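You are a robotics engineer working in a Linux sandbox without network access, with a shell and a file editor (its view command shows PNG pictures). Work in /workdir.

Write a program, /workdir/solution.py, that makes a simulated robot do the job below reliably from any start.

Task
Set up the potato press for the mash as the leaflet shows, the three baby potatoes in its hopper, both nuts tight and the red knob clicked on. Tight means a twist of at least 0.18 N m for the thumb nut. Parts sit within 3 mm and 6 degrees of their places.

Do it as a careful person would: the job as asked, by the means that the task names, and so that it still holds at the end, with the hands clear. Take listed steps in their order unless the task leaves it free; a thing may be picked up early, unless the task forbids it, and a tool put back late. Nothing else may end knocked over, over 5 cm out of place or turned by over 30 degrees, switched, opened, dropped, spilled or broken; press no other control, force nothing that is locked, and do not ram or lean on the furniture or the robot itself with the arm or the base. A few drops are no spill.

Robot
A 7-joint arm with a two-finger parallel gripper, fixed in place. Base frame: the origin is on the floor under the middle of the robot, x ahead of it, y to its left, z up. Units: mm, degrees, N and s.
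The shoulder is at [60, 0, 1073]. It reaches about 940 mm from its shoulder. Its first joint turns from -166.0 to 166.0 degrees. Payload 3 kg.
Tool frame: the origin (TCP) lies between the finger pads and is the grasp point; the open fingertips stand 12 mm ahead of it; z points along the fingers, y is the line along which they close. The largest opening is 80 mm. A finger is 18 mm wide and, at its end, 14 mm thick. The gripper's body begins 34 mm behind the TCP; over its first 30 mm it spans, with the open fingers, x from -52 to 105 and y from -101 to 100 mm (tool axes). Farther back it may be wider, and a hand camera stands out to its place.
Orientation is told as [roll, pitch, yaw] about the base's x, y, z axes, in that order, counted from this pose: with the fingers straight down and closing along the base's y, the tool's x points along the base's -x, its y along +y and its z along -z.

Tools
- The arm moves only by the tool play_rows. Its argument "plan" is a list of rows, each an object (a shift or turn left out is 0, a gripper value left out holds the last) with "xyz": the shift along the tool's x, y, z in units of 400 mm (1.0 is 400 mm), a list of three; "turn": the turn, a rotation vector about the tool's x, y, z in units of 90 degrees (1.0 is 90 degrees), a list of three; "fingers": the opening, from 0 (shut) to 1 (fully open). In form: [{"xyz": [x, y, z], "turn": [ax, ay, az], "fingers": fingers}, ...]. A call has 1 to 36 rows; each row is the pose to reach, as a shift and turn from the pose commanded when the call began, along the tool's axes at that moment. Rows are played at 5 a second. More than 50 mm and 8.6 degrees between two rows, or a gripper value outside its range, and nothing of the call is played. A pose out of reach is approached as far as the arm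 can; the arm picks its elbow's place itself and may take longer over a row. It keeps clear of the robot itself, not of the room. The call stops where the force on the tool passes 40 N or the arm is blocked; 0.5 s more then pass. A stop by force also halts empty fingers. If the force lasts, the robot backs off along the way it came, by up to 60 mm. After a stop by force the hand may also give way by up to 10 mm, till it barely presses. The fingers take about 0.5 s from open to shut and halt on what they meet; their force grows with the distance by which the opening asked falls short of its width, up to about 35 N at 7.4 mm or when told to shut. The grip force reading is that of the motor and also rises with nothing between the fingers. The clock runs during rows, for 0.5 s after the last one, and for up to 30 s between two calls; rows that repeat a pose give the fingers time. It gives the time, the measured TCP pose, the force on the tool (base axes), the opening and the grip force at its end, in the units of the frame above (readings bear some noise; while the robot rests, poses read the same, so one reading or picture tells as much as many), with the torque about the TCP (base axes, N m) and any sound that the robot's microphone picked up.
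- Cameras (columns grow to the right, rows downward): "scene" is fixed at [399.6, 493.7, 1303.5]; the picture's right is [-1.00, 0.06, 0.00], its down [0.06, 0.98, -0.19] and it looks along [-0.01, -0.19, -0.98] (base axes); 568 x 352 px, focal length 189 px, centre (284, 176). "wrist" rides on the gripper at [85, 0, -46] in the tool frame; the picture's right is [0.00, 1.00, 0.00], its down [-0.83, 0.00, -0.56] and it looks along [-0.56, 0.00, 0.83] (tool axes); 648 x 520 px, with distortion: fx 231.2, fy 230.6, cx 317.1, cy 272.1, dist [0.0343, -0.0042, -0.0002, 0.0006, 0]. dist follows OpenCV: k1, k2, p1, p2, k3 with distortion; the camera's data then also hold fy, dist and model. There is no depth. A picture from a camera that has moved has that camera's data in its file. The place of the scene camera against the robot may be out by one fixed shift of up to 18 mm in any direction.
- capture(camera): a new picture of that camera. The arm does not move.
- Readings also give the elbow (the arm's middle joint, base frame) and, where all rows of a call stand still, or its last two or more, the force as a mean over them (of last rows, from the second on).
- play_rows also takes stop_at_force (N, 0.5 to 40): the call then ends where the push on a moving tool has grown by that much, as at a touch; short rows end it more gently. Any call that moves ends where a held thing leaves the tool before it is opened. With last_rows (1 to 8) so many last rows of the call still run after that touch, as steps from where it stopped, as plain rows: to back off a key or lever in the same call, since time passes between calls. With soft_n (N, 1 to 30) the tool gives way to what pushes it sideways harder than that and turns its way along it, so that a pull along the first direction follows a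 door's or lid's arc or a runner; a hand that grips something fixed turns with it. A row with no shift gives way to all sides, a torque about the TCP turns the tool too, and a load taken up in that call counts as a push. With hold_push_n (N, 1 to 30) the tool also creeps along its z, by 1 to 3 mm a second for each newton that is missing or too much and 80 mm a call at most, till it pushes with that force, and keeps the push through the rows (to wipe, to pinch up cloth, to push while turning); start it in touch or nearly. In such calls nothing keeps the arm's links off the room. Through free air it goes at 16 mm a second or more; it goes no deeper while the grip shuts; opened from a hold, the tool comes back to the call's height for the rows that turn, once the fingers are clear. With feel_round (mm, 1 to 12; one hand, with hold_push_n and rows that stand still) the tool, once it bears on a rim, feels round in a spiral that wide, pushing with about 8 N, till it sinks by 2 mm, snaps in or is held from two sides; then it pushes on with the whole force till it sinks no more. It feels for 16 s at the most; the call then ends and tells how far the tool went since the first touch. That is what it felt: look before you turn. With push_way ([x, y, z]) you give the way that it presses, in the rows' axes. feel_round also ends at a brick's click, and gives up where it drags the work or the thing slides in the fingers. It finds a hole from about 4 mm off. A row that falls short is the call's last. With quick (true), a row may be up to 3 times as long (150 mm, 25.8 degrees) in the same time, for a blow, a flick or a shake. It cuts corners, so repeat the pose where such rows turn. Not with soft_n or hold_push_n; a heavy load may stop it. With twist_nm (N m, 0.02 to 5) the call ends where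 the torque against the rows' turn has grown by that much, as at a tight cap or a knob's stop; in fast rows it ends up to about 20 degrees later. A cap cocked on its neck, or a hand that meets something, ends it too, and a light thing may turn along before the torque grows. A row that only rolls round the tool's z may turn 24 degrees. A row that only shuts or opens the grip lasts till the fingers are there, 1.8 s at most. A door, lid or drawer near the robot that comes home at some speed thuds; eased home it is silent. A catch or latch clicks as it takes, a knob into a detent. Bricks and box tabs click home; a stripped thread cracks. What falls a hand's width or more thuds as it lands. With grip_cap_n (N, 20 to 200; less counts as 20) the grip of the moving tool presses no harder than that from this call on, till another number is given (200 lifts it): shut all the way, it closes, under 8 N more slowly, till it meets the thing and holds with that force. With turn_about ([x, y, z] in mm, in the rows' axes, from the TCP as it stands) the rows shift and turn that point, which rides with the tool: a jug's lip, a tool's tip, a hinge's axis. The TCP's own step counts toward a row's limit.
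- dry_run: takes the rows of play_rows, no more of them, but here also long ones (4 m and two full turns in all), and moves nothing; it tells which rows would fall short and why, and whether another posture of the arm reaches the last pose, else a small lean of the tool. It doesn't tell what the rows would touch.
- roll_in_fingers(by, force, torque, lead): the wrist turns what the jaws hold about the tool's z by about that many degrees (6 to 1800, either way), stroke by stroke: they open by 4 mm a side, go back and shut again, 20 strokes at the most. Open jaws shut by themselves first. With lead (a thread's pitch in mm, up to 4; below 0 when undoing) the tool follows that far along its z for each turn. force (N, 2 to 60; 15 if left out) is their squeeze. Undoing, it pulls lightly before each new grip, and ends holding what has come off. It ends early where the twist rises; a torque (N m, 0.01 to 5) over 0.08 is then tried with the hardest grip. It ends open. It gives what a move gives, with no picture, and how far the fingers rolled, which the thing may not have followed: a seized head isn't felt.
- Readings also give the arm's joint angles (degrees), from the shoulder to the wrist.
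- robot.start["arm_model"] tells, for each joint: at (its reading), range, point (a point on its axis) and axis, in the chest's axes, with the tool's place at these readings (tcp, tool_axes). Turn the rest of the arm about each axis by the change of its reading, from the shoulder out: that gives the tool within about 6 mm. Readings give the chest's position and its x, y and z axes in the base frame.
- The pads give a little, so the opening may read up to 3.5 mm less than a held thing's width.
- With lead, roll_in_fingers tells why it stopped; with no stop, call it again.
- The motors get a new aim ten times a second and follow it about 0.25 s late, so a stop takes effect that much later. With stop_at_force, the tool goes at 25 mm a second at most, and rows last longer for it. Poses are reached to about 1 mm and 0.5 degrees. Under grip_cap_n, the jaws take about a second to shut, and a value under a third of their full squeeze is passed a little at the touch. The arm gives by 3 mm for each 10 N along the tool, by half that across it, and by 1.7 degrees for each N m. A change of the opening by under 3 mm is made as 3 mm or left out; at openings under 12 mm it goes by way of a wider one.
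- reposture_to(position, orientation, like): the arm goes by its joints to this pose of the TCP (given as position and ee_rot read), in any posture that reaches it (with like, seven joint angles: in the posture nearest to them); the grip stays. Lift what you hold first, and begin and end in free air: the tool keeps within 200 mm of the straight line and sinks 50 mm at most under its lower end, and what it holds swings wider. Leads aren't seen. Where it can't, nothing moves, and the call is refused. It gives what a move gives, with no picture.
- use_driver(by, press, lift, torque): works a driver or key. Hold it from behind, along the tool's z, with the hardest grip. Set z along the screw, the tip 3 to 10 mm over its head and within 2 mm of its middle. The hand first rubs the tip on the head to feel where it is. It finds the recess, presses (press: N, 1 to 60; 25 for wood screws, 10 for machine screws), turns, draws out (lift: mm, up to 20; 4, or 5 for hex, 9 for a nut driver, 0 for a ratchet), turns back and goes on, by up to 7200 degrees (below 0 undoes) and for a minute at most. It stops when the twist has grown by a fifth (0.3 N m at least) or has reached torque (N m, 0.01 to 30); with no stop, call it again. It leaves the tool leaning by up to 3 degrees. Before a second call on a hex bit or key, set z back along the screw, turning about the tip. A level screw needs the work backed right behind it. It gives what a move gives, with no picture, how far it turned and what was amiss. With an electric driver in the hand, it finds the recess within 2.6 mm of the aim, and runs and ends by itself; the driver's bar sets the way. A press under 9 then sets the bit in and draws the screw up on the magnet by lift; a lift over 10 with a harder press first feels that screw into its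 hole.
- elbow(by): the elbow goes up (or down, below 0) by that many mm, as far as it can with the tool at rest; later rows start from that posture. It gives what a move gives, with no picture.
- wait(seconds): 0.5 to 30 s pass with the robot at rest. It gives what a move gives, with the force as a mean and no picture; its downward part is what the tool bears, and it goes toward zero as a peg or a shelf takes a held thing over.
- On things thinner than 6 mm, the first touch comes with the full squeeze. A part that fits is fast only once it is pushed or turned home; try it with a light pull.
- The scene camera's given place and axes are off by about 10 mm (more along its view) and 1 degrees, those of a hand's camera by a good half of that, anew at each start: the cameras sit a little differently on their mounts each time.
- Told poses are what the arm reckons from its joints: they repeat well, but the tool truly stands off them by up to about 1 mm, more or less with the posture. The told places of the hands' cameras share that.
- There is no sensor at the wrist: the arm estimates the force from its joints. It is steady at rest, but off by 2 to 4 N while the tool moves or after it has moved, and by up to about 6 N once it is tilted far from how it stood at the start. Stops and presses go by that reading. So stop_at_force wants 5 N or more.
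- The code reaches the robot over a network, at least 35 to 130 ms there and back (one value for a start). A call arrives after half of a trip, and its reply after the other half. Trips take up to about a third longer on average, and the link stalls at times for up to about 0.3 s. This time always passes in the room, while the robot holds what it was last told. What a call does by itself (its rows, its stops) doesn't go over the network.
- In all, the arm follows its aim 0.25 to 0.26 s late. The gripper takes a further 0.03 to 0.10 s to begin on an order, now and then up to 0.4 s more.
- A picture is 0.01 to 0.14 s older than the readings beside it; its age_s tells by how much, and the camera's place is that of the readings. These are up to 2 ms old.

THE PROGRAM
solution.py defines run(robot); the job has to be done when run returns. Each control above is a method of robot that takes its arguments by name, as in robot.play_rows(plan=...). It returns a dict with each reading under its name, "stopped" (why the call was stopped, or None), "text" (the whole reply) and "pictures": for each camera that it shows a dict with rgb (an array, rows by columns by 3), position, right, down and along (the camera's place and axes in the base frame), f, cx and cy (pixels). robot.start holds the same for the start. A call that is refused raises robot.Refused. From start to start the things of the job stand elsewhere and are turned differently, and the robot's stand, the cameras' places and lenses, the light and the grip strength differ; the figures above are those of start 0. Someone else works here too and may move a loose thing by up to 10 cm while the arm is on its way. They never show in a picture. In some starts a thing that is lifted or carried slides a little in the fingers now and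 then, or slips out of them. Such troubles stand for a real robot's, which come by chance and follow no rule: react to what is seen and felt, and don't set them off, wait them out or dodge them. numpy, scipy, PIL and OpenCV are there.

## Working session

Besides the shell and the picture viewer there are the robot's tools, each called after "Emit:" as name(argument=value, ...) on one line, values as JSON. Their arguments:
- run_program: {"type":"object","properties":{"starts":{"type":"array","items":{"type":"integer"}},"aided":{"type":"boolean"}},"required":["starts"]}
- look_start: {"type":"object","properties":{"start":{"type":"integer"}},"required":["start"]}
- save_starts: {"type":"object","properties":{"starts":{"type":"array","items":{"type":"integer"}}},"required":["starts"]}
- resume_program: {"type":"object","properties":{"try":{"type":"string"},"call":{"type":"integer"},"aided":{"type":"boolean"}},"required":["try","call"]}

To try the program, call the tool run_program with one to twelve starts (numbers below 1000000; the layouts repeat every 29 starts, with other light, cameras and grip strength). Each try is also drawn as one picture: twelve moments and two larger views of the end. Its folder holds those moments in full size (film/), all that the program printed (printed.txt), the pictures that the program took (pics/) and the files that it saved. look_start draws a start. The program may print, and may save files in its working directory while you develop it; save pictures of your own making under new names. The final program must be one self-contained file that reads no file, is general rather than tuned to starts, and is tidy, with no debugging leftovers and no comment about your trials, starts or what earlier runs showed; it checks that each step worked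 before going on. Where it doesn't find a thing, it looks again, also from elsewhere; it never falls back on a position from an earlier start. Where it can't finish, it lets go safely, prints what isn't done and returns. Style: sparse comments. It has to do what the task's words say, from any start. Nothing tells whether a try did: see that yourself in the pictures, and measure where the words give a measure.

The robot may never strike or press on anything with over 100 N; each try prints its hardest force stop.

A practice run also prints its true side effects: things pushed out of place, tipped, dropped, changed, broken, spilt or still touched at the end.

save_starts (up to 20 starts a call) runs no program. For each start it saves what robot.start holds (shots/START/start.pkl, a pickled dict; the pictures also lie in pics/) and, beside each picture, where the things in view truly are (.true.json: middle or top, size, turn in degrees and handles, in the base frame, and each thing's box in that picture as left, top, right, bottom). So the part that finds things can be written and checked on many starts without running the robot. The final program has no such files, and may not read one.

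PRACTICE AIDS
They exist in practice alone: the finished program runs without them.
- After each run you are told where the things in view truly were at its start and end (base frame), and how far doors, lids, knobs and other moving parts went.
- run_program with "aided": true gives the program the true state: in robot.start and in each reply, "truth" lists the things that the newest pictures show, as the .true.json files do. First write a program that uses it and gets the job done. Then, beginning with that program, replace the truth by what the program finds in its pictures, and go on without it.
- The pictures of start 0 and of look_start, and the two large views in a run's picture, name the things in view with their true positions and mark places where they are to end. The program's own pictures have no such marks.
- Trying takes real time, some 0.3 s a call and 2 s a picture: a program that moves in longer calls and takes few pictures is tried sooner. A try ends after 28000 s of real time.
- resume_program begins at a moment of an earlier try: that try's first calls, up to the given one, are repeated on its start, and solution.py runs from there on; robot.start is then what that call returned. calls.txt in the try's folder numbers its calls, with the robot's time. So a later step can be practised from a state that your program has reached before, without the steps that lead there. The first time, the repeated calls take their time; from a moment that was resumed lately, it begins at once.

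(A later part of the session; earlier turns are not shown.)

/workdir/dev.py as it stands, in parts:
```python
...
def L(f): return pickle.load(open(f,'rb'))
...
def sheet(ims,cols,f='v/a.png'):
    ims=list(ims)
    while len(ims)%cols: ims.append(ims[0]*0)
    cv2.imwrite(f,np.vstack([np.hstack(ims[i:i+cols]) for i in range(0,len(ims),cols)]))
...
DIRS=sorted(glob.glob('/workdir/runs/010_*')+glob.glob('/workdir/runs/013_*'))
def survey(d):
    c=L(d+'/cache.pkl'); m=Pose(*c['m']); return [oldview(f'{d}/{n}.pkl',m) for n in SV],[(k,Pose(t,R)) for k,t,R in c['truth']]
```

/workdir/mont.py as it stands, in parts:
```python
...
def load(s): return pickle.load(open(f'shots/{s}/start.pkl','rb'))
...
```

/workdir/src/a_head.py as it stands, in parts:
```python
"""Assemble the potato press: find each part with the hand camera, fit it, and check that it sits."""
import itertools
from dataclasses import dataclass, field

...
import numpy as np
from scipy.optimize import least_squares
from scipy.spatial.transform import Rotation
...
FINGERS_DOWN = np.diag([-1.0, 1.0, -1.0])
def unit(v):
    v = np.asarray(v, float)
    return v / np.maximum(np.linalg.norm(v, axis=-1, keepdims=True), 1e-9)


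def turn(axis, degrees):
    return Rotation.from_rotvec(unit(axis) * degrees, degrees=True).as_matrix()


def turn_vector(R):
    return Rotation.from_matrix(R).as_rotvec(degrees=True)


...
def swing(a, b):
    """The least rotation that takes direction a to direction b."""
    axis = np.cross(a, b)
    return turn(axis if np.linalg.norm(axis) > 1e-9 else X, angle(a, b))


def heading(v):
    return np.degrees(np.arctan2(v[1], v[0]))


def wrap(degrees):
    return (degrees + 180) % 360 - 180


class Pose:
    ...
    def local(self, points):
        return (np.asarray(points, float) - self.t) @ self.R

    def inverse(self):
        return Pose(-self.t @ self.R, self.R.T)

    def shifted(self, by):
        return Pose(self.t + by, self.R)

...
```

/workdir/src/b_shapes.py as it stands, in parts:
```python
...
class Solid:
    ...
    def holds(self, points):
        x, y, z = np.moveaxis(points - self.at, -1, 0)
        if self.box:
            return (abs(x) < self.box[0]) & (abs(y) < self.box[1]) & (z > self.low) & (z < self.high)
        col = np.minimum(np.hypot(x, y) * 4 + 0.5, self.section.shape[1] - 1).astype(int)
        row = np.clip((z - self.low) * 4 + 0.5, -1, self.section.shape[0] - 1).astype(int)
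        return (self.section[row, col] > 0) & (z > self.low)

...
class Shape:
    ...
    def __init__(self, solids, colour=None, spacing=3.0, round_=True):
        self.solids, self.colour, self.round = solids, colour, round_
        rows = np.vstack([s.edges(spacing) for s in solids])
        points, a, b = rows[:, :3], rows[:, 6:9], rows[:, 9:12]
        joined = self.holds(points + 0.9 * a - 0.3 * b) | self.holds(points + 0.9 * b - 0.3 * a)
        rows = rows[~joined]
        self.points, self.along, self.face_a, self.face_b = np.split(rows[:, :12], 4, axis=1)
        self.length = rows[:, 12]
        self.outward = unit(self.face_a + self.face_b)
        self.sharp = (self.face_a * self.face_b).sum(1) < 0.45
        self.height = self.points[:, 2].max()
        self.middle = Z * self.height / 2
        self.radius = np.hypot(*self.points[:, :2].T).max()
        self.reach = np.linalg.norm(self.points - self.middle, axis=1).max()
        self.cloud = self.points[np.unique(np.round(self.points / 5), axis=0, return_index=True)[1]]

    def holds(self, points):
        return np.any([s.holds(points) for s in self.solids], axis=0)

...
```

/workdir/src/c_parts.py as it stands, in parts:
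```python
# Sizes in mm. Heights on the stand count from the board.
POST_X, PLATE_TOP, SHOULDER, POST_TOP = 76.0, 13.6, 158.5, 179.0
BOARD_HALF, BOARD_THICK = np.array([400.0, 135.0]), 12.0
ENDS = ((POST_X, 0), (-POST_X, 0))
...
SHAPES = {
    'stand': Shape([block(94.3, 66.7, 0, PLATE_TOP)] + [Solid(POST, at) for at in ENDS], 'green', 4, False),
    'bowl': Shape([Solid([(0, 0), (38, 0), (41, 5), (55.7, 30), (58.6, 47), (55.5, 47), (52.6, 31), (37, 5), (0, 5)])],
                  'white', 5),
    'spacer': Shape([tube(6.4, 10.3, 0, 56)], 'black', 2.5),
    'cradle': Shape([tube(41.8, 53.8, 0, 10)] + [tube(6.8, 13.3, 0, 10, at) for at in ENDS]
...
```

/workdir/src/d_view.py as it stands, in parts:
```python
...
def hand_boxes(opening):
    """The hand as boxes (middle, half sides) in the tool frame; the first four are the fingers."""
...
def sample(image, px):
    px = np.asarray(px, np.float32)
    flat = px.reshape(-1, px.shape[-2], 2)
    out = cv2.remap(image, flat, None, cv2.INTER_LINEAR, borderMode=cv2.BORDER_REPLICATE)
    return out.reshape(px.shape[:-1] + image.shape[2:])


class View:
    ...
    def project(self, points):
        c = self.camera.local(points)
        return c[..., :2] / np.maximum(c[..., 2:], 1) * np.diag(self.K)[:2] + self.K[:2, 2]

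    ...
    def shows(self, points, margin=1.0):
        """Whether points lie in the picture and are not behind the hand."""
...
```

View /workdir/v/a.png

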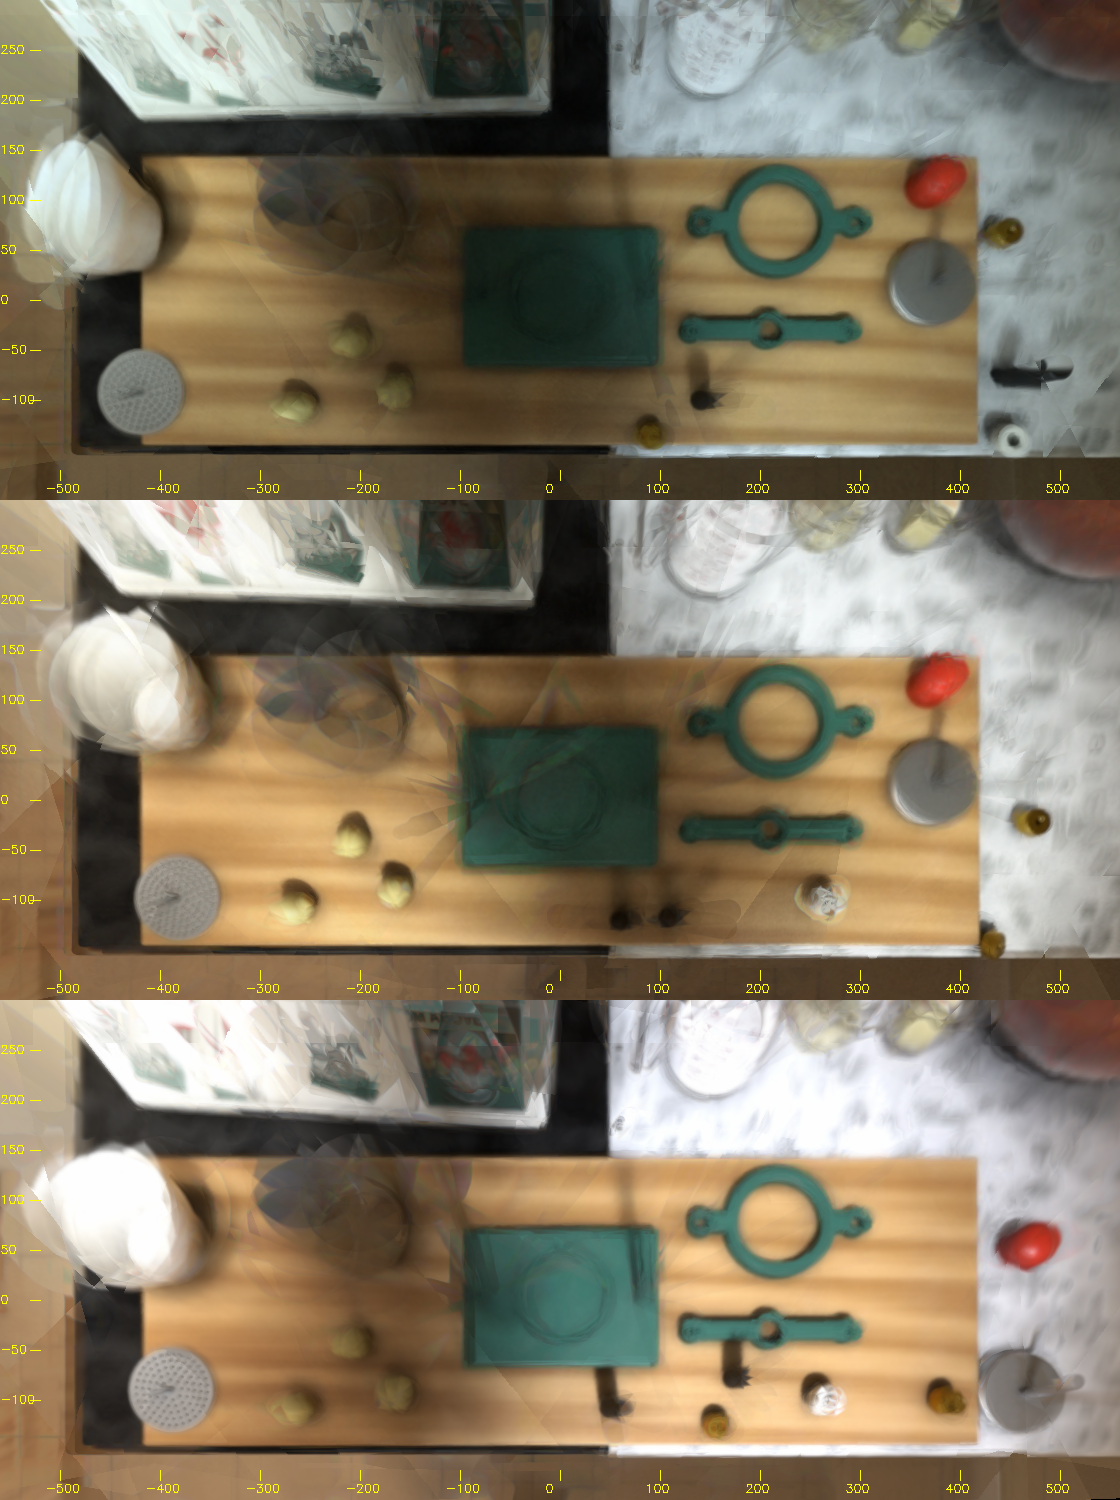

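```bash
cd /workdir && cat m4.py | head -50; cat kin.py; python - <<'E'
import pickle,numpy as np
for s in (0,1,7,20,33):
    d=pickle.load(open(f'shots/{s}/start.pkl','rb')); m=d['arm_model']
    print(s,d['chest position'],[ (j['point'],j['range']) for j in m['joints'][:2]] if 'joints' in m else m)
print(d.keys()); print(m)
E
```

```text
from dev import *
def cost(sh,p,vs):
    a=b=1e-6
    for v in vs:
        o=Outline(sh,p,v)
        if len(o.points)<5: continue
        _,px,n,_=o.placed(p); off,st=nearest_edges(v,px,n,2); w=o.weight
        a+=(w*st/(1+(off/.7)**2)).sum(); b+=w.sum()
    return a/b
for d in DIRS:
    vs=[oldview(f'{d}/{n}.pkl') for n in SV]; t0=time.time(); m,n=calibrate(vs); dt=time.time()-t0
    for v in vs: v.camera=v.told@m
    T={}
    for v in vs:
        for t in v.truth:
            if t['name'] in NAMES: T[(NAMES[t['name']],tuple(np.round(np.array(t['centre'])/15)))]=t
    out=[];err=[]
    for (k,_),t in T.items():
        sh=SHAPES[k]; c=np.array(t['centre']); R=turn(Z,t['yaw'])
        Rs=[R] if not t['tilt'] or k=='potato' else [turn(turn(Z,a)@X,t['tilt']) for a in range(0,360,30)]
        best=max((refine(sh,Pose(c-r@sh.middle,r),vs[:5] if len(Rs)>1 else vs,[3,3,3,3,3,3]) for r in Rs),key=lambda p:cost(sh,p,vs[:5]))
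        if any(kk==k and np.linalg.norm(tt-best.t)<10 for kk,tt,_ in out): continue
        out.append((k,best.t,best.R))
        if k!='potato': err.append(best(sh.middle)-c)
    err=np.array(err)
    print(d[-7:],n,'%.1fs'%dt,m.t,turn_vector(m.R),len(out),'mean',err.mean(0),'sd',err.std(0))
    pickle.dump({'m':(m.t,m.R),'truth':out},open(d+'/cache.pkl','wb'))
import numpy as np
from scipy.spatial.transform import Rotation as Rot
def fk(m,q):
    R=np.eye(3); t=np.zeros(3)
    for a,p,d in zip(m['axis'],m['point'],np.array(q)-m['at']):
        a=np.array(a)/np.linalg.norm(a); r=Rot.from_rotvec(a*d,degrees=True).as_matrix(); p=np.array(p)
        t=t+R@(p-r@p); R=R@r
    return R@m['tcp']+t+[0,0,1073],R@np.array(m['tool_axes']).T
0 [0.0, 0.2, 1073.0] {'at': [43.1, -18.92, 1.82, 137.21, 0.67, 61.74, 44.48], 'range': [[-164.0, 164.0], [-99.0, 99.0], [-164.0, 164.0], [6.0, 174.0], [-164.0, 164.0], [-33.0, 179.0], [-209.0, 119.0]], 'point': [[60.0, 0.0, 0.0], [60.0, 0.0, 0.0], [-14.8, -70.0, 298.9], [40.3, -14.8, 325.7], [308.7, 250.3, 216.3], [308.7, 250.3, 216.3], [371.4, 312.0, 109.2]], 'axis': [[0.0, 0.0, 1.0], [-0.6833, 0.7302, 0.0], [-0.2368, -0.2216, 0.946], [-0.7049, 0.7092, -0.0103], [0.628, 0.6173, -0.474], [-0.701, 0.7131, 0.0], [-0.0004, -0.0005, -1.0]], 'slides': [False, False, False, False, False, False, False], 'tcp': [371.3, 311.9, 9.2], 'tool_axes': [[-1.0, -0.0004, 0.0004], [-0.0004, 1.0, -0.0005], [-0.0004, -0.0005, -1.0]]}
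1 [-0.0, -0.1, 1073.0] {'at': [72.43, -15.02, 10.58, 124.7, 2.98, 70.03, 81.81], 'range': [[-164.0, 164.0], [-99.0, 99.0], [-164.0, 164.0], [6.0, 174.0], [-164.0, 164.0], [-33.0, 179.0], [-209.0, 119.0]], 'point': [[60.0, 0.0, 0.0], [60.0, 0.0, 0.0], [35.3, -78.1, 305.2], [44.5, 1.2, 326.2], [96.7, 386.8, 273.0], [96.7, 386.8, 273.0], [109.4, 474.0, 166.1]], 'axis': [[0.0, 0.0, 1.0], [-0.9534, 0.3018, 0.0], [-0.0782, -0.2471, 0.9658], [-0.9907, 0.1276, -0.0476], [0.1362, 0.9304, -0.3403], [-0.9894, 0.1453, 0.0013], [-0.0011, 0.0015, -1.0]], 'slides': [False, False, False, False, False, False, False], 'tcp': [109.3, 474.1, 66.1], 'tool_axes': [[-1.0, 0.0029, 0.0011], [0.0029, 1.0, 0.0015], [-0.0011, 0.0015, -1.0]]}
7 [0.1, -0.1, 1073.3] {'at': [77.57, -17.32, 0.42, 126.32, 0.15, 71.0, 77.94], 'range': [[-164.0, 164.0], [-99.0, 99.0], [-164.0, 164.0], [6.0, 174.0], [-164.0, 164.0], [-33.0, 179.0], [-209.0, 119.0]], 'point': [[60.0, 0.0, 0.0], [60.0, 0.0, 0.0], [39.7, -91.8, 301.7], [56.1, -14.8, 326.2], [137.5, 366.5, 279.2], [137.5, 366.5, 279.2], [155.9, 452.6, 172.2]], 'axis': [[0.0, 0.0, 1.0], [-0.9765, 0.2153, 0.0], [-0.0641, -0.2907, 0.9547], [-0.978, 0.2084, -0.0022], [0.1978, 0.9246, -0.3256], [-0.9779, 0.2092, 0.0002], [-0.0002, 0.0, -1.0]], 'slides': [False, False, False, False, False, False, False], 'tcp': [155.8, 452.6, 72.2], 'tool_axes': [[-1.0, 0.0003, 0.0002], [0.0003, 1.0, 0.0], [-0.0002, 0.0, -1.0]]}
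20 [0.0, -0.1, 1073.0] {'at': [70.94, -20.0, 1.15, 140.39, 0.46, 59.61, 71.75], 'range': [[-164.0, 164.0], [-99.0, 99.0], [-164.0, 164.0], [6.0, 174.0], [-164.0, 164.0], [-33.0, 179.0], [-209.0, 119.0]], 'point': [[60.0, 0.0, 0.0], [60.0, 0.0, 0.0], [24.7, -102.2, 296.9], [48.4, -28.4, 325.2], [164.4, 326.1, 202.1], [164.4, 326.1, 202.1], [191.9, 409.7, 95.1]], 'axis': [[0.0, 0.0, 1.0], [-0.9452, 0.3266, 0.0], [-0.1117, -0.3233, 0.9397], [-0.9511, 0.3087, -0.0069], [0.2696, 0.8194, -0.5058], [-0.9499, 0.3126, 0.0001], [-0.0001, 0.0, -1.0]], 'slides': [False, False, False, False, False, False, False], 'tcp': [191.9, 409.7, -4.9], 'tool_axes': [[-1.0, -0.0006, 0.0001], [-0.0006, 1.0, 0.0], [-0.0001, 0.0, -1.0]]}
33 [0.0, 0.1, 1072.8] {'at': [26.56, -18.87, 1.55, 141.65, 0.57, 57.17, 27.72], 'range': [[-164.0, 164.0], [-99.0, 99.0], [-164.0, 164.0], [6.0, 174.0], [-164.0, 164.0], [-33.0, 179.0], [-209.0, 119.0]], 'point': [[60.0, 0.0, 0.0], [60.0, 0.0, 0.0], [-31.4, -45.7, 299.0], [37.4, -8.8, 325.7], [362.4, 162.8, 187.1], [362.4, 162.8, 187.1], [440.4, 203.7, 80.2]], 'axis': [[0.0, 0.0, 1.0], [-0.4471, 0.8945, 0.0], [-0.2893, -0.1446, 0.9462], [-0.4698, 0.8827, -0.0087], [0.7444, 0.3908, -0.5415], [-0.465, 0.8853, -0.0003], [0.0008, 0.0001, -1.0]], 'slides': [False, False, False, False, False, False, False], 'tcp': [440.4, 203.7, -19.8], 'tool_axes': [[-1.0, 0.0001, -0.0008], [0.0001, 1.0, 0.0001], [0.0008, 0.0001, -1.0]]}
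dict_keys(['stopped', 'text', 'time_s', 'position', 'ee_rot', 'wrist_force', 'moment', 'opening', 'grip_force', 'joint angles', 'elbow', 'chest position', 'chest axes', 'pictures', 'arm_model'])
{'at': [26.56, -18.87, 1.55, 141.65, 0.57, 57.17, 27.72], 'range': [[-164.0, 164.0], [-99.0, 99.0], [-164.0, 164.0], [6.0, 174.0], [-164.0, 164.0], [-33.0, 179.0], [-209.0, 119.0]], 'point': [[60.0, 0.0, 0.0], [60.0, 0.0, 0.0], [-31.4, -45.7, 299.0], [37.4, -8.8, 325.7], [362.4, 162.8, 187.1], [362.4, 162.8, 187.1], [440.4, 203.7, 80.2]], 'axis': [[0.0, 0.0, 1.0], [-0.4471, 0.8945, 0.0], [-0.2893, -0.1446, 0.9462], [-0.4698, 0.8827, -0.0087], [0.7444, 0.3908, -0.5415], [-0.465, 0.8853, -0.0003], [0.0008, 0.0001, -1.0]], 'slides': [False, False, False, False, False, False, False], 'tcp': [440.4, 203.7, -19.8], 'tool_axes': [[-1.0, 0.0001, -0.0008], [0.0001, 1.0, 0.0001], [0.0008, 0.0001, -1.0]]}
```

```bash
cd /workdir && python - <<'E'
import re
s=open('src/b_shapes.py').read()
s=s.replace("""        self.cloud = self.points[np.unique(np.round(self.points / 5), axis=0, return_index=True)[1]]
""","""        grid = np.mgrid[-self.radius:self.radius:3, -self.radius:self.radius:3, 1:self.height:3].reshape(3, -1).T
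        self.cloud = np.vstack([self.points, grid[self.holds(grid)]])
""")
open('src/b_shapes.py','w').write(s)
s=open('src/c_parts.py').read()
s=s.replace("np.array([400.0, 135.0])","np.array([417.0, 143.5])").replace("SHOULDER","POST_STEP")
open('src/c_parts.py','w').write(s)
s=open('src/a_head.py').read()
s=s.replace("import itertools\n","import functools\nimport itertools\n").replace("from scipy.optimize","from scipy import ndimage\nfrom scipy.optimize")
open('src/a_head.py','w').write(s)
E
cat > src/m_arm.py <<'E'
# ---------------------------------------------------------------- the arm

ARM_SHOULDER = np.array([60.0, 0.0, 1073.0])
UPPER_ARM, FOREARM, FOREARM_KINK, WRIST_TO_TCP, WRIST_OFFSET = 327.0, 393.0, 12.1, 207.0, 88.0
TWIST_MIDDLE, TWIST_RANGE, LONGEST_STRETCH = 45.0, 148.0, 709.0


def pointing(yaw, tilt=0.0):
    """Fingers down with the camera looking towards yaw; a positive tilt leans them to the camera's side."""
    return turn(Z, yaw) @ turn(Y, tilt) @ FINGERS_DOWN


class Postures:
    """How the arm stands, elbow up, at each of some tool poses."""

    def __init__(self, tools):
        self.t, self.R = np.array([p.t for p in tools]), np.array([p.R for p in tools])
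        x, z = self.R[:, :, 0], self.R[:, :, 2]
        self.forearm = unit(self.t - WRIST_TO_TCP * z - ARM_SHOULDER)
        for _ in range(4):
            inward = unit(dot(self.forearm, z)[:, None] * z - self.forearm)
            self.wrist = self.t - WRIST_TO_TCP * z + WRIST_OFFSET * inward
            self.stretch = np.linalg.norm(self.wrist - ARM_SHOULDER, axis=1)
            cosine = (self.stretch ** 2 + FOREARM ** 2 - UPPER_ARM ** 2) / (2 * self.stretch * FOREARM)
            droop = np.arccos(np.clip(cosine, -1, 1))[:, None] + np.radians(FOREARM_KINK)
            line = unit(self.wrist - ARM_SHOULDER)
            self.forearm = line * np.cos(droop) - unit(Z - line * line[:, 2:]) * np.sin(droop)
        self.hinge = np.cross(inward, z)
        self.twist = wrap(np.degrees(np.arctan2(dot(self.hinge, x), dot(inward, x))) - TWIST_MIDDLE)
        self.lean = np.degrees(np.arccos(np.clip(-z[:, 2], -1, 1)))
        self.fine = ((self.stretch < LONGEST_STRETCH) & (self.stretch > 300) & (abs(self.twist) < TWIST_RANGE)
                     & (dot(self.forearm, z) < 0.95) & (dot(self.hinge, np.cross(Z, line)) < 0.1))
        self.strain = ((self.lean / 45) ** 2 + (self.twist / 300) ** 2 + (np.maximum(self.stretch - 680, 0) / 30) ** 2
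                       + self.hinge[:, 2] ** 2)


def within_reach(tool):
    """The pose, drawn in towards the shoulder as far as needed."""
    for _ in range(3):
        excess = Postures([tool]).stretch[0] - LONGEST_STRETCH
        if excess > 0:
            tool = tool.shifted(unit((ARM_SHOULDER - tool.t) * [1, 1, 0]) * excess)
    return tool


def glide(start, goal, step, step_turn):
    """Poses from start to goal, eased at both ends, turning the way that the last joint allows."""
    def attitude(pose):
        lean = swing(-Z, pose.axis)
        twist = heading(-(lean.T @ pose.R)[:, 0]) - heading(pose.t - ARM_SHOULDER)
        return np.r_[pose.t, turn_vector(lean), wrap(twist - TWIST_MIDDLE) + TWIST_MIDDLE + heading(pose.t - ARM_SHOULDER)]

    a, b = attitude(start), attitude(goal)
    change = b - a
    count = int(np.ceil(max(np.linalg.norm(change[:3]) / step, np.linalg.norm(change[3:]) / step_turn, 1)))
    shares = np.cumsum([0.5] + [1] * (count - 1) + [0.5]) / count if count > 1 else [1.0]
    rows = [a + change * s for s in shares]
    return [Pose(r[:3], turn(r[3:6], np.linalg.norm(r[3:6])) @ pointing(r[6])) for r in rows]


class Arm:
    def __init__(self, robot):
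        self.robot = robot
        self.read(robot.start)

    def read(self, reply):
        attitude = Rotation.from_euler('xyz', reply['ee_rot'], degrees=True).as_matrix()
        self.pose, self.opening, self.reply = Pose(reply['position'], attitude @ FINGERS_DOWN), reply['opening'], reply
        self.force = np.array(reply.get('mean force', reply['wrist_force']), float)
        return not reply['stopped'] and not any('out of reach' in key for key in reply)

    def row(self, pose):
        return {'xyz': (self.pose.local(pose.t) / 400).tolist(), 'turn': (turn_vector(self.pose.R.T @ pose.R) / 90).tolist()}

    def move(self, *goals, opening=None, step=40.0, settle=2, **options):
        """Go through the goals; False if the arm was stopped or fell short."""
        path = [self.pose]
        for goal in goals:
            path += glide(path[-1], goal, step, 7.5)
        path = path[1:] + path[-1:] * settle
        fingers = {} if opening is None else {'fingers': float(np.clip(opening / 80, 0, 1))}
        while path:
            near = itertools.takewhile(lambda p: np.linalg.norm(turn_vector(p.R @ self.pose.R.T)) < 170, path[:36])
            plan = [{**self.row(p), **fingers} for p in near]
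            path = path[len(plan):]
            if not self.read(self.robot.play_rows(plan=plan, **options)):
                return False
        return True

    def fingers(self, opening, **options):
        return self.read(self.robot.play_rows(plan=[{'fingers': float(np.clip(opening / 80, 0, 1))}] * 3, **options))


E
cat > src/n_plan.py <<'E'
# ---------------------------------------------------------------- grasps and clearance

@dataclass(eq=False)
class Thing:
    kind: str
    pose: Pose
    seated: bool = False

    @property
    def shape(self):
        return SHAPES[self.kind]

    @property
    def middle(self):
        return self.pose(self.shape.middle)


@dataclass
class Hold:
    """Where a part is taken, in its own frame; the TCP may be up to `give` higher."""
    at: tuple
    width: float
    give: float = 4.0
    spins: tuple = tuple(range(0, 360, 15))
    slant: float = 0.0
    play: float = 9.0


HOLDS = {
    'bowl': [Hold((0, 55.9, 41), 3.5, slant=-10)],
    'spacer': [Hold((0, 0, 48), 20.6, 6)],
    'cradle': [Hold((0, 47.8, 13), 12, spins=tuple(s + e for s in range(-45, 46, 15) for e in (0, 180)))],
    'hopper': [Hold((0, 45.3, 67), 2.5)],
    'disc': [Hold((0, 0, 25), 7, 2)],
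    'potato': [Hold((0, 0, 17), 33, 5, play=10)],
    'plunger': [Hold((0, 0, 74), 12)],
    'bar': [Hold((38, 0, 14), 17.6, spins=(0, 180))],
    'bush': [Hold((0, 0, 24), 30, 2)],
    'nut': [Hold((0, 0, 16), 26.4, 3, play=7)],
    'knob': [Hold((0, 0, 15), 41.5, 3, play=7)],
}


@functools.lru_cache(None)
def grasps(kind):
    """(hold, tool pose in the part's frame) for all pitches at which the hand is clear of the part itself."""
    found = []
    for hold in HOLDS[kind]:
        boxes = hand_boxes(hold.width + 2 * hold.play)
        for side, pitch in itertools.product((0, 180), (0, -12, 12, -24, 24, -35, 35, -45, 45, 55, 65)):
            tool = Pose(hold.at, turn(X, hold.slant) @ pointing(side, pitch))
            inside = abs(tool.local(SHAPES[kind].points)[:, None] - boxes[:, 0]) < boxes[:, 1] + 2
            if not inside.all(2).any():
                found += [(hold, Pose(R=turn(Z, spin)) @ tool) for spin in hold.spins]
    return found


@functools.lru_cache(None)
def hand_cloud(opening):
    clouds = []
    for index, (middle, half) in enumerate(hand_boxes(opening)):
        half = half + (index >= 4) * 3
        axes = [np.linspace(-h, h, int(np.ceil(2 * h / (4.5 if index < 2 else 6.5))) + 1) for h in half]
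        grid = np.stack(np.meshgrid(*axes), -1).reshape(-1, 3)
        clouds.append(middle + grid[(grid[:, 2] == half[2]) | (abs(grid[:, 0]) == half[0])])
    return np.vstack(clouds).astype(np.float32)


class Relief:
    """Heights of all that stands on the table, on a grid in the board's frame."""
    CELL, CORNER, SIZE = 2.0, np.array([-800.0, -500.0]), np.array([800, 500])
    LINK_RADIUS, FREE_DEPTH = 60.0, 165.0

    def __init__(self, board, things):
        self.board = board
        u, v = self.CORNER[:, None, None] + (np.indices(self.SIZE) + 0.5) * self.CELL
        height = np.where((abs(u) < BOARD_HALF[0]) & (abs(v) < BOARD_HALF[1]), 0, -BOARD_THICK)
        # Behind the board stand kitchenware and the leaflet.
        height = np.where(v > self.FREE_DEPTH, np.clip(1.8 * (v - self.FREE_DEPTH), 150, 290), height).astype(np.float32)
        for thing in things:
            points = board.local(thing.pose(thing.shape.cloud))
            np.maximum.at(height, self.cells(points), points[:, 2])
        self.tight = cv2.dilate(height, cv2.getStructuringElement(cv2.MORPH_ELLIPSE, (3, 3))) + 1.5
        self.roomy = cv2.dilate(height, cv2.getStructuringElement(cv2.MORPH_ELLIPSE, (11, 11))) + 1.5
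        ball = self.LINK_RADIUS ** 2 - ((np.indices((13, 13)) - 6) ** 2).sum(0) * (5 * self.CELL) ** 2
        coarse = ndimage.grey_dilation(self.roomy[2::5, 2::5], footprint=ball > 0, structure=np.sqrt(abs(ball)))
        self.for_links = coarse.repeat(5, 0).repeat(5, 1)

    def cells(self, points):
        return tuple(np.moveaxis(np.clip((points[..., :2] - self.CORNER) / self.CELL, 0, self.SIZE - 1).astype(int), -1, 0))

    def rise(self, postures, opening, load=np.zeros((0, 3))):
        """How far each pose has to go up to be clear, just so and with room to spare."""
        cloud = np.vstack([hand_cloud(round(opening)), load], dtype=np.float32)
        R = (self.board.R.T @ postures.R).astype(np.float32)
        points = cloud @ R.swapaxes(1, 2) + self.board.local(postures.t)[:, None].astype(np.float32)
        links = self.board.local([postures.wrist + k * postures.hinge for k in (-35, 0, 35)]
                                 + [postures.wrist - k * postures.forearm for k in (50, 100, 150, 200)])
        arm = (self.for_links[self.cells(links)] - links[..., 2]).max(0)
        cells = self.cells(points)
        return [np.maximum((heights[cells] - points[..., 2]).max(1), arm) for heights in (self.tight, self.roomy)]


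@dataclass
class Choice:
    cost: float
    tool: Pose
    hold: Hold = None
    rise: float = 0.0


def pick_choices(thing, relief):
    """The ways to take a thing where it is, best first."""
    choices = []
    for hold in HOLDS[thing.kind]:
        tools = [thing.pose @ tool for h, tool in grasps(thing.kind) if h is hold]
        tools = [tool for tool, fine in zip(tools, Postures(tools).fine) if fine]
        if tools:
            postures = Postures(tools)
            tight, roomy = np.maximum(relief.rise(postures, hold.width + 2 * hold.play), 0)
            cost = postures.strain + 0.05 * tight + np.minimum((roomy - tight) / 10, 1)
            choices += [Choice(c, tool.shifted(Z * rise), hold)
                        for c, tool, rise in zip(cost, tools, tight) if rise <= hold.give]
    return sorted(choices, key=lambda choice: choice.cost)


def put_choice(held, hold, places, fall, relief):
    """The best tool pose that brings a part (at `held` in the tool frame) to one of the places, or up to `fall` above."""
    tools = [place @ held.inverse() for place in places]
    tight, roomy = np.maximum(relief.rise(Postures(tools), hold.width + 8), 0)
    tools = [tool.shifted(Z * rise) for tool, rise in zip(tools, tight)]
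    postures = Postures(tools)
    cost = postures.strain + tight / 25 + np.minimum((roomy - tight) / 10, 1)
    cost[(tight > fall) | ~postures.fine] = np.inf
    best = cost.argmin()
    return Choice(cost[best], tools[best], hold, tight[best])


def plan_transfer(thing, places, fall, relief):
    """The best pick of a thing from which it can be put at one of the places, or None."""
    best, lowest = None, np.inf
    for pick in pick_choices(thing, relief):
        if pick.cost >= lowest:
            break
        cost = pick.cost + put_choice(pick.tool.inverse() @ thing.pose, pick.hold, places, fall, relief).cost
        if cost < lowest:
            best, lowest = pick, cost
    return best


E
python - <<'E'
s=open('/workdir/src/a_head.py').read()
s=s.replace("def turn(axis","def dot(a, b):\n    return (a * b).sum(-1)\n\n\ndef turn(axis")
open('/workdir/src/a_head.py','w').write(s)
E
cat > t2.py <<'E'
from dev import *
# posture model against joint readings
for s in (0,1,7,33):
    d=L(f'shots/{s}/start.pkl'); p=Pose(d['position'],Rotation.from_euler('xyz',d['ee_rot'],degrees=True).as_matrix()@FINGERS_DOWN)
    P=Postures([p,Pose(p.t,turn(Z,30)@p.R)]); print(d['joint angles'],P.twist+45,P.fine,P.wrist[0],P.forearm[0],P.hinge[0])
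SE={'bowl':[(0,0,13.6,2)],'spacer':[(-76,0,13.6,80),(76,0,13.6,80)],'cradle':[(0,0,69.6,3)],'hopper':[(0,0,71.6,3)],'disc':[(0,0,83.6,15)],'potato':[(0,20,87,60),(17,-10,87,60),(-17,-10,87,60)],'plunger':[(0,0,116,3)],'bar':[(0,0,158.5,3)],'bush':[(0,0,159.6,3)],'nut':[(-76,0,176,3),(76,0,176,3)],'knob':[(0,0,194,3)]}
for d in DIRS:
    T=[(k,Pose(t,R)) for k,t,R in L(d+'/cache.pkl')['truth']]; S=dict(T)['stand']; yaw=round(heading(S.R[:,0])/45)*45; B=Pose([S.t[0],S.t[1],792],turn(Z,yaw))
    things=[Thing(k,p if k!='stand' else B) for k,p in T]; out=[]; t0=time.time()
    for k,ss in SE.items():
        for x,y,z,fall in ss:
            th=[t for t in things if t.kind==k and not t.seated][0]
            rel=Relief(B,[t for t in things if t is not th]); seat=B@Pose((x,y,z))
            places=[seat@Pose(R=turn(Z,a)) for a in (range(0,360,15) if th.shape.round else (0,180))]
            c=plan_transfer(th,places,fall,rel)
            if c is None: out.append(f'{k}:NONE({len(pick_choices(th,rel))})')
            else:
                p=put_choice(c.tool.inverse()@th.pose,c.hold,places,fall,rel)
                out.append(f'{k[:3]} {Postures([c.tool]).lean[0]:.0f}/{Postures([p.tool]).lean[0]:.0f}'+(f'^{p.rise:.0f}' if p.rise>.5 else ''))
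            th.pose=seat; th.seated=True
    print(d[-2:],'%.0fs'%(time.time()-t0),' '.join(out))
E
python t2.py
```

```text
[43.1, -18.9, 1.8, 137.2, 0.7, 61.7, 44.5] [-45.06 -15.06] [ True  True] [ 309.14  249.7  1289.2 ] [ 0.62  0.62 -0.47] [ 0.71 -0.71  0.  ]
[72.4, -15.0, 10.6, 124.7, 3.0, 70.0, 81.8] [-84.2  -54.17] [ True  True] [ 100.36  386.42 1346.06] [ 0.1   0.93 -0.34] [ 0.99 -0.1  -0.  ]
[77.6, -17.3, 0.4, 126.3, 0.1, 71.0, 77.9] [-78.07 -48.07] [ True  True] [ 137.5  366.7 1352.3] [ 0.2   0.92 -0.33] [ 0.98 -0.21  0.  ]
[26.6, -18.9, 1.5, 141.7, 0.6, 57.2, 27.7] [-28.16   1.84] [ True  True] [ 362.92  162.17 1260.2 ] [ 0.74  0.4  -0.54] [ 0.47 -0.88  0.  ]
15 6s bowl:NONE(96) spa 45/45^58 spa 44/45^58 cra 0/0 hop 0/0 dis 0/0^8 pot 2/0^55 pot 1/0^55 pot 1/0^55 plu 0/0 bar 13/12 bus 0/0 nut 11/12 nut:NONE(0) kno 24/24
t2 5s bow 16/16 spa 45/45^58 spa 45/45^58 cra 0/0 hop 0/0 dis 0/0^8 pot 1/0^55 pot 1/0^55 pot 1/0^55 plu 0/0 bar 12/12 bus 1/0 nut 2/0 nut 31/24 kno 12/12
t3 4s bow 10/10 spacer:NONE(4) spa 45/45^58 cra 0/0 hop 0/0 dis 16/0^8 pot 1/0^55 pot 1/0^55 pot 1/0^55 plu 0/0 bar 12/12 bus 1/0 nut 2/0 nut 2/0 kno 24/24
33 5s bow 10/10 spa 35/35^79 spa 45/45^58 cra 0/0 hop 0/0 dis 0/0^8 pot 1/0^55 pot 1/0^55 pot 1/0^55 plu 23/24 bar 12/12 bus 1/0 nut 2/0 nut 2/0 kno 0/0
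34 5s bow 10/10 spa 35/35^79 spa 44/45^58 cra 0/0 hop 0/0 dis 0/0^8 pot 1/0^55 pot 2/0^55 pot 1/0^55 plu 0/0 bar 13/12 bus 1/0 nut 18/12 nut 3/0 kno 24/24
35 5s bowl:NONE(87) spa 45/45^58 spa 44/45^58 cra 0/0 hop 0/0 dis 1/0^8 pot 1/0^55 pot 1/0^55 pot 1/0^55 plu 0/0 bar 12/12 bus 1/0 nut 2/0 nut 2/0 kno 1/0
40 5s bowl:NONE(92) spa 45/45^58 spa 45/45^58 cra 0/0 hop 0/0 dis 0/0^8 pot 1/0^55 pot 1/0^55 pot 1/0^55 plu 0/0 bar 12/12 bus 1/0 nut 32/0 nut 2/0 kno 24/24
42 5s bow 8/10 spa 24/24^80 spa 45/45^58 cra 0/0 hop 0/0 dis 0/0^8 pot 1/0^55 pot 1/0^55 pot 1/0^55 plu 0/0 bar 13/12 bus 1/0 nut 11/12 nut 2/0 kno 24/24
43 4s bowl:NONE(95) spa 44/45^58 spacer:NONE(0) cra 1/0 hop 0/0 dis 0/0^8 pot 1/0^55 pot 1/0^55 pot 0/0^55 plu 0/0 bar 13/12 bus 0/0 nut 1/0 nut 4/0 kno 22/24
50 5s bow 10/10 spa 35/35^78 spa 44/45^58 cra 0/0 hop 0/0 dis 2/0^8 pot 1/0^55 pot 1/0^55 pot 1/0^55 plu 1/0 bar 12/12 bus 2/0 nut 1/0 nut 2/0 knob:NONE(0)
52 5s bowl:NONE(70) spa 45/45^52 spa 45/45^58 cra 0/0 hop 0/0 dis 0/0^8 pot 1/0^55 pot 1/0^55 pot 1/0^55 plu 0/0 bar 12/12 bus 0/0 nut 1/0 nut 3/0 kno 1/0
54 4s bow 11/10 spacer:NONE(8) spa 45/45^58 cra 0/0 hop 0/0 dis 1/0^8 pot 0/0^55 pot 1/0^55 pot 1/0^55 plu 1/0 bar 12/12 bus 1/0 nut:NONE(0) nut 1/0 kno 11/12
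55 4s bow 10/10 spa 45/45^58 spa 44/45^58 cra 0/0 hop 0/0 dis 15/0^8 pot 1/0^55 pot 1/0^55 pot 1/0^55 plu 34/35 bar 12/12 bus 1/0 nut 9/12 nut 1/0 knob:NONE(0)
57 4s bow 10/10 spa 45/45^58 spacer:NONE(2) cra 0/0 hop 0/0 dis 2/0^8 pot 0/0^55 pot 0/0^55 pot 1/0^55 plu 0/0 bar 12/12 bus 1/0 nut 1/0 nut 10/12 kno 23/24
58 4s bow 10/10 spa 35/35^79 spa 45/45^58 cra 0/0 hop 0/0 dis 18/0^8 pot 0/0^55 pot 2/0^55 pot 1/0^55 plu 12/12 bar 12/12 bush:NONE(0) nut 1/0 nut 2/0 knob:NONE(0)
```

```bash
cd /workdir && cat > t3.py <<'E'
from dev import *
def why(rel,tools,op):
    P=Postures(tools); boxes=hand_boxes(op); out=[]
    for i,t in enumerate(tools):
        c=hand_cloud(round(op)); p=rel.board.local(t(c)); r=rel.tight[rel.cells(p)]-p[:,2]; j=r.argmax()
        links=rel.board.local([P.wrist[i]+k*P.hinge[i] for k in(-35,0,35)]+[P.wrist[i]-k*P.forearm[i] for k in (50,100,150,200)]); a=rel.for_links[rel.cells(links)]-links[:,2]
        out.append((max(r[j],a.max()),'lean %.0f fine %d hand %.1f at %s / %s arm %.1f %d'%(P.lean[i],P.fine[i],r[j],c[j].round(),p[j].round(),a.max(),a.argmax())))
    return sorted(out)
for d,k,i in (('010_start15','bowl',0),('010_start15','nut',1),('013_start50','knob',0),('013_start58','bush',0),('013_start43','spacer',1),('013_start54','nut',0),('013_start55','knob',0)):
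    T=[(kk,Pose(t,R)) for kk,t,R in L('runs/'+d+'/cache.pkl')['truth']]; S=dict(T)['stand']; yaw=round(heading(S.R[:,0])/45)*45; B=Pose([S.t[0],S.t[1],792],turn(Z,yaw))
    things=[Thing(kk,p if kk!='stand' else B) for kk,p in T]
    th=[t for t in things if t.kind==k][i]; rel=Relief(B,[t for t in things if t.kind=='stand']); h=HOLDS[k][0]
    print(d,k,B.local(th.pose.t),'rad',np.linalg.norm((th.pose.t-ARM_SHOULDER)[:2]))
    if k=='bowl':
        c=pick_choices(th,rel)[0]; held=c.tool.inverse()@th.pose
        tools=[B@Pose((0,0,13.6),turn(Z,a))@held.inverse() for a in range(0,360,15)]
    else:
        tools=[th.pose@t for _,t in grasps(k)]; tools=[t for t,f in zip(tools,Postures(tools).fine) if f]
    for r in why(rel,tools,h.width+8 if k=='bowl' else h.width+2*h.play)[:3] if tools else []: print('  ',r[1])
E
python t3.py
```

```text
010_start15 bowl [-420.14   68.68   -0.58] rad 776.7655923373167
   lean 16 fine 0 hand -22.6 at [ 9. 20. 12.] / [-31. -67.  38.] arm -181.6 2
   lean 16 fine 0 hand 5.4 at [  49.  -78. -121.] / [ 73.   2. 175.] arm -193.0 2
   lean 16 fine 0 hand 21.6 at [  49.  -91. -102.] / [ 71.  -0. 159.] arm -187.7 2
010_start15 nut [448.44  68.86 -12.94] rad 743.8913207862718
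   lean 21 fine 1 hand 1.0 at [-9. 34. 12.] / [466.  40. -11.] arm -102.0 0
   lean 21 fine 1 hand 1.0 at [-9. 34. 12.] / [466.  40. -11.] arm -102.0 0
   lean 36 fine 1 hand 3.1 at [-9. 34. 12.] / [470.  95. -14.] arm -127.7 2
013_start50 knob [473.07  56.13 -12.94] rad 888.5981341415446
013_start58 bush [ 89.09 111.86  -0.22] rad 781.5890939629978
   lean 24 fine 1 hand 66.4 at [  49.   52. -121.] / [ 74.   5. 114.] arm 40.1 1
   lean 24 fine 1 hand 66.4 at [  49.   52. -121.] / [ 74.   5. 114.] arm 40.1 1
   lean 12 fine 1 hand 79.1 at [ 72. -18. -34.] / [ 81. 177.  72.] arm 32.3 1
013_start43 spacer [ 94.81 110.64  -0.75] rad 667.1677938881597
   lean 13 fine 1 hand -31.7 at [ 9. 34. 12.] / [63. 96. 33.] arm 7.1 1
   lean 13 fine 1 hand -31.7 at [ 9. 34. 12.] / [63. 96. 33.] arm 7.1 1
   lean 13 fine 1 hand 54.6 at [ 72.  12. -34.] / [125. 165.  97.] arm 7.7 1
013_start54 nut [ 88.07 104.06   0.12] rad 715.7368832001241
   lean 10 fine 1 hand -0.5 at [  9. -34.  12.] / [122. 109.   2.] arm 31.1 1
   lean 10 fine 1 hand -0.5 at [  9. -34.  12.] / [122. 109.   2.] arm 31.1 1
   lean 22 fine 1 hand 69.2 at [  49.   46. -121.] / [ 77.   5. 111.] arm 41.0 1
013_start55 knob [364.65 112.02  -0.35] rad 881.8026369615408
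   lean 35 fine 1 hand 96.2 at [  26. -100.  -31.] / [281. 165.  55.] arm -72.5 2
   lean 35 fine 1 hand 96.2 at [  26. -100.  -31.] / [281. 165.  55.] arm -72.5 2
   lean 35 fine 1 hand 96.2 at [-26. 100. -31.] / [281. 165.  55.] arm -72.5 2
```

```bash
cd /workdir && ls runs/ runs/012_start0 runs/012_start0/film | head -80; python - <<'E'
import cv2,glob,numpy as np
fs=sorted(glob.glob('runs/013_start58/film/*'))
print(fs); print(cv2.imread(fs[0]).shape)
E
```

```text
runs/:
002_start1
004_start0
005_start0
006_start0
007_start0
008_start0
009_start32
010_start15
010_start2
010_start3
011_start0
012_start0
013_start33
013_start34
013_start35
013_start40
013_start42
013_start43
013_start50
013_start52
013_start54
013_start55
013_start57
013_start58

runs/012_start0:
calls.txt
film
film.png
pbowl.pkl
phop.pkl
pics
pnut.pkl
pnut2.pkl
pplun.pkl
ppost.pkl
printed.txt
pstand.pkl
pstand2.pkl
solution.py

runs/012_start0/film:
00_0s.png
01_7s.png
02_7s.png
03_13s.png
04_13s.png
05_20s.png
06_20s.png
07_27s.png
08_27s.png
09_32s.png
10_32s.png
11_37s.png
['runs/013_start58/film/00_0s.png', 'runs/013_start58/film/01_7s.png', 'runs/013_start58/film/02_7s.png', 'runs/013_start58/film/03_13s.png', 'runs/013_start58/film/04_13s.png', 'runs/013_start58/film/05_19s.png', 'runs/013_start58/film/06_19s.png', 'runs/013_start58/film/07_25s.png', 'runs/013_start58/film/08_25s.png', 'runs/013_start58/film/09_31s.png', 'runs/013_start58/film/10_31s.png', 'runs/013_start58/film/11_31s.png']
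(400, 640, 3)
```

```bash
cd /workdir && python - <<'E'
import cv2,glob,numpy as np
fs=sorted(glob.glob('runs/013_start58/film/*'))
cv2.imwrite('v/a.png',np.vstack([np.hstack([cv2.imread(fs[i]) for i in r]) for r in ((0,1,3),(5,7,9))]))
E
```

```text
(no output)
```

View /workdir/v/a.png

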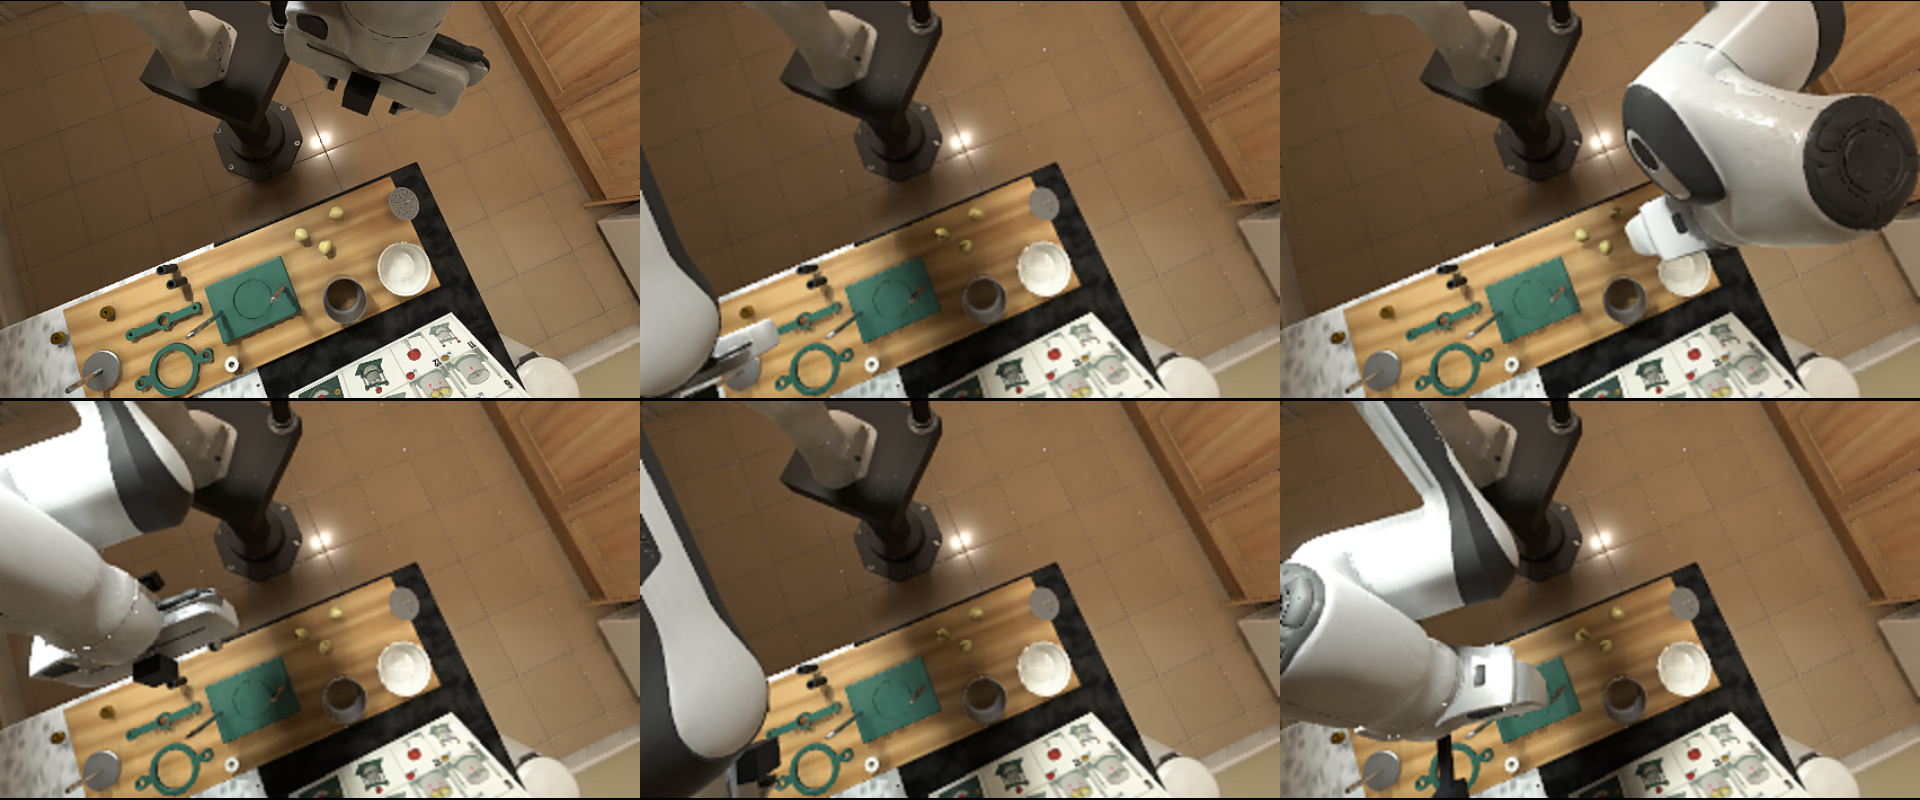

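```bash
cd /workdir && cat > t1.py <<'E'
from dev import *
import warnings; warnings.simplefilter('ignore')
ims=[]
for d in (DIRS[0],DIRS[9]):
  V,T=survey(d); S=dict(T)['stand']
  yaw=round(heading(S.R[:,0])/45)*45; F=Pose([S.t[0],S.t[1],792],turn(Z,yaw))
  for z in (40,80,110,150):
    u,v=np.meshgrid(np.arange(-100,760,1.),np.arange(420,80,-1.))
    P=F(np.dstack([u,v,0*u+z])).reshape(-1,3); st=[]
    for w in [V[i] for i in (0,1,2,5,6,8)]:
        c=sample(w.smooth,w.project(P).reshape(*u.shape,2)); ok=w.shows(P[::1]).reshape(u.shape)&(w.camera.local(P)[:,2]>50).reshape(u.shape)
        c[~ok]=np.nan; st.append(c)
    im=np.nan_to_num(np.nanmean(st,0)).astype(np.uint8)
    im=np.ascontiguousarray(im[...,::-1])
    for x in range(0,701,100): cv2.putText(im,str(x),(x+85,335),0,.4,(0,255,255)); cv2.line(im,(x+100,310),(x+100,320),(0,255,255))
    for y in range(100,420,50): cv2.putText(im,str(y),(0,423-y),0,.4,(0,255,255)); cv2.line(im,(30,420-y),(40,420-y),(0,255,255))
    cv2.line(im,(40,220),(860,220),(0,255,255)); cv2.putText(im,'z=%d'%z,(60,20),0,.6,(0,0,255),2)
    ims.append(im)
sheet([ims[i] for i in (0,4,1,5,2,6,3,7)],2)
E
python t1.py
```

```text
(no output)
```

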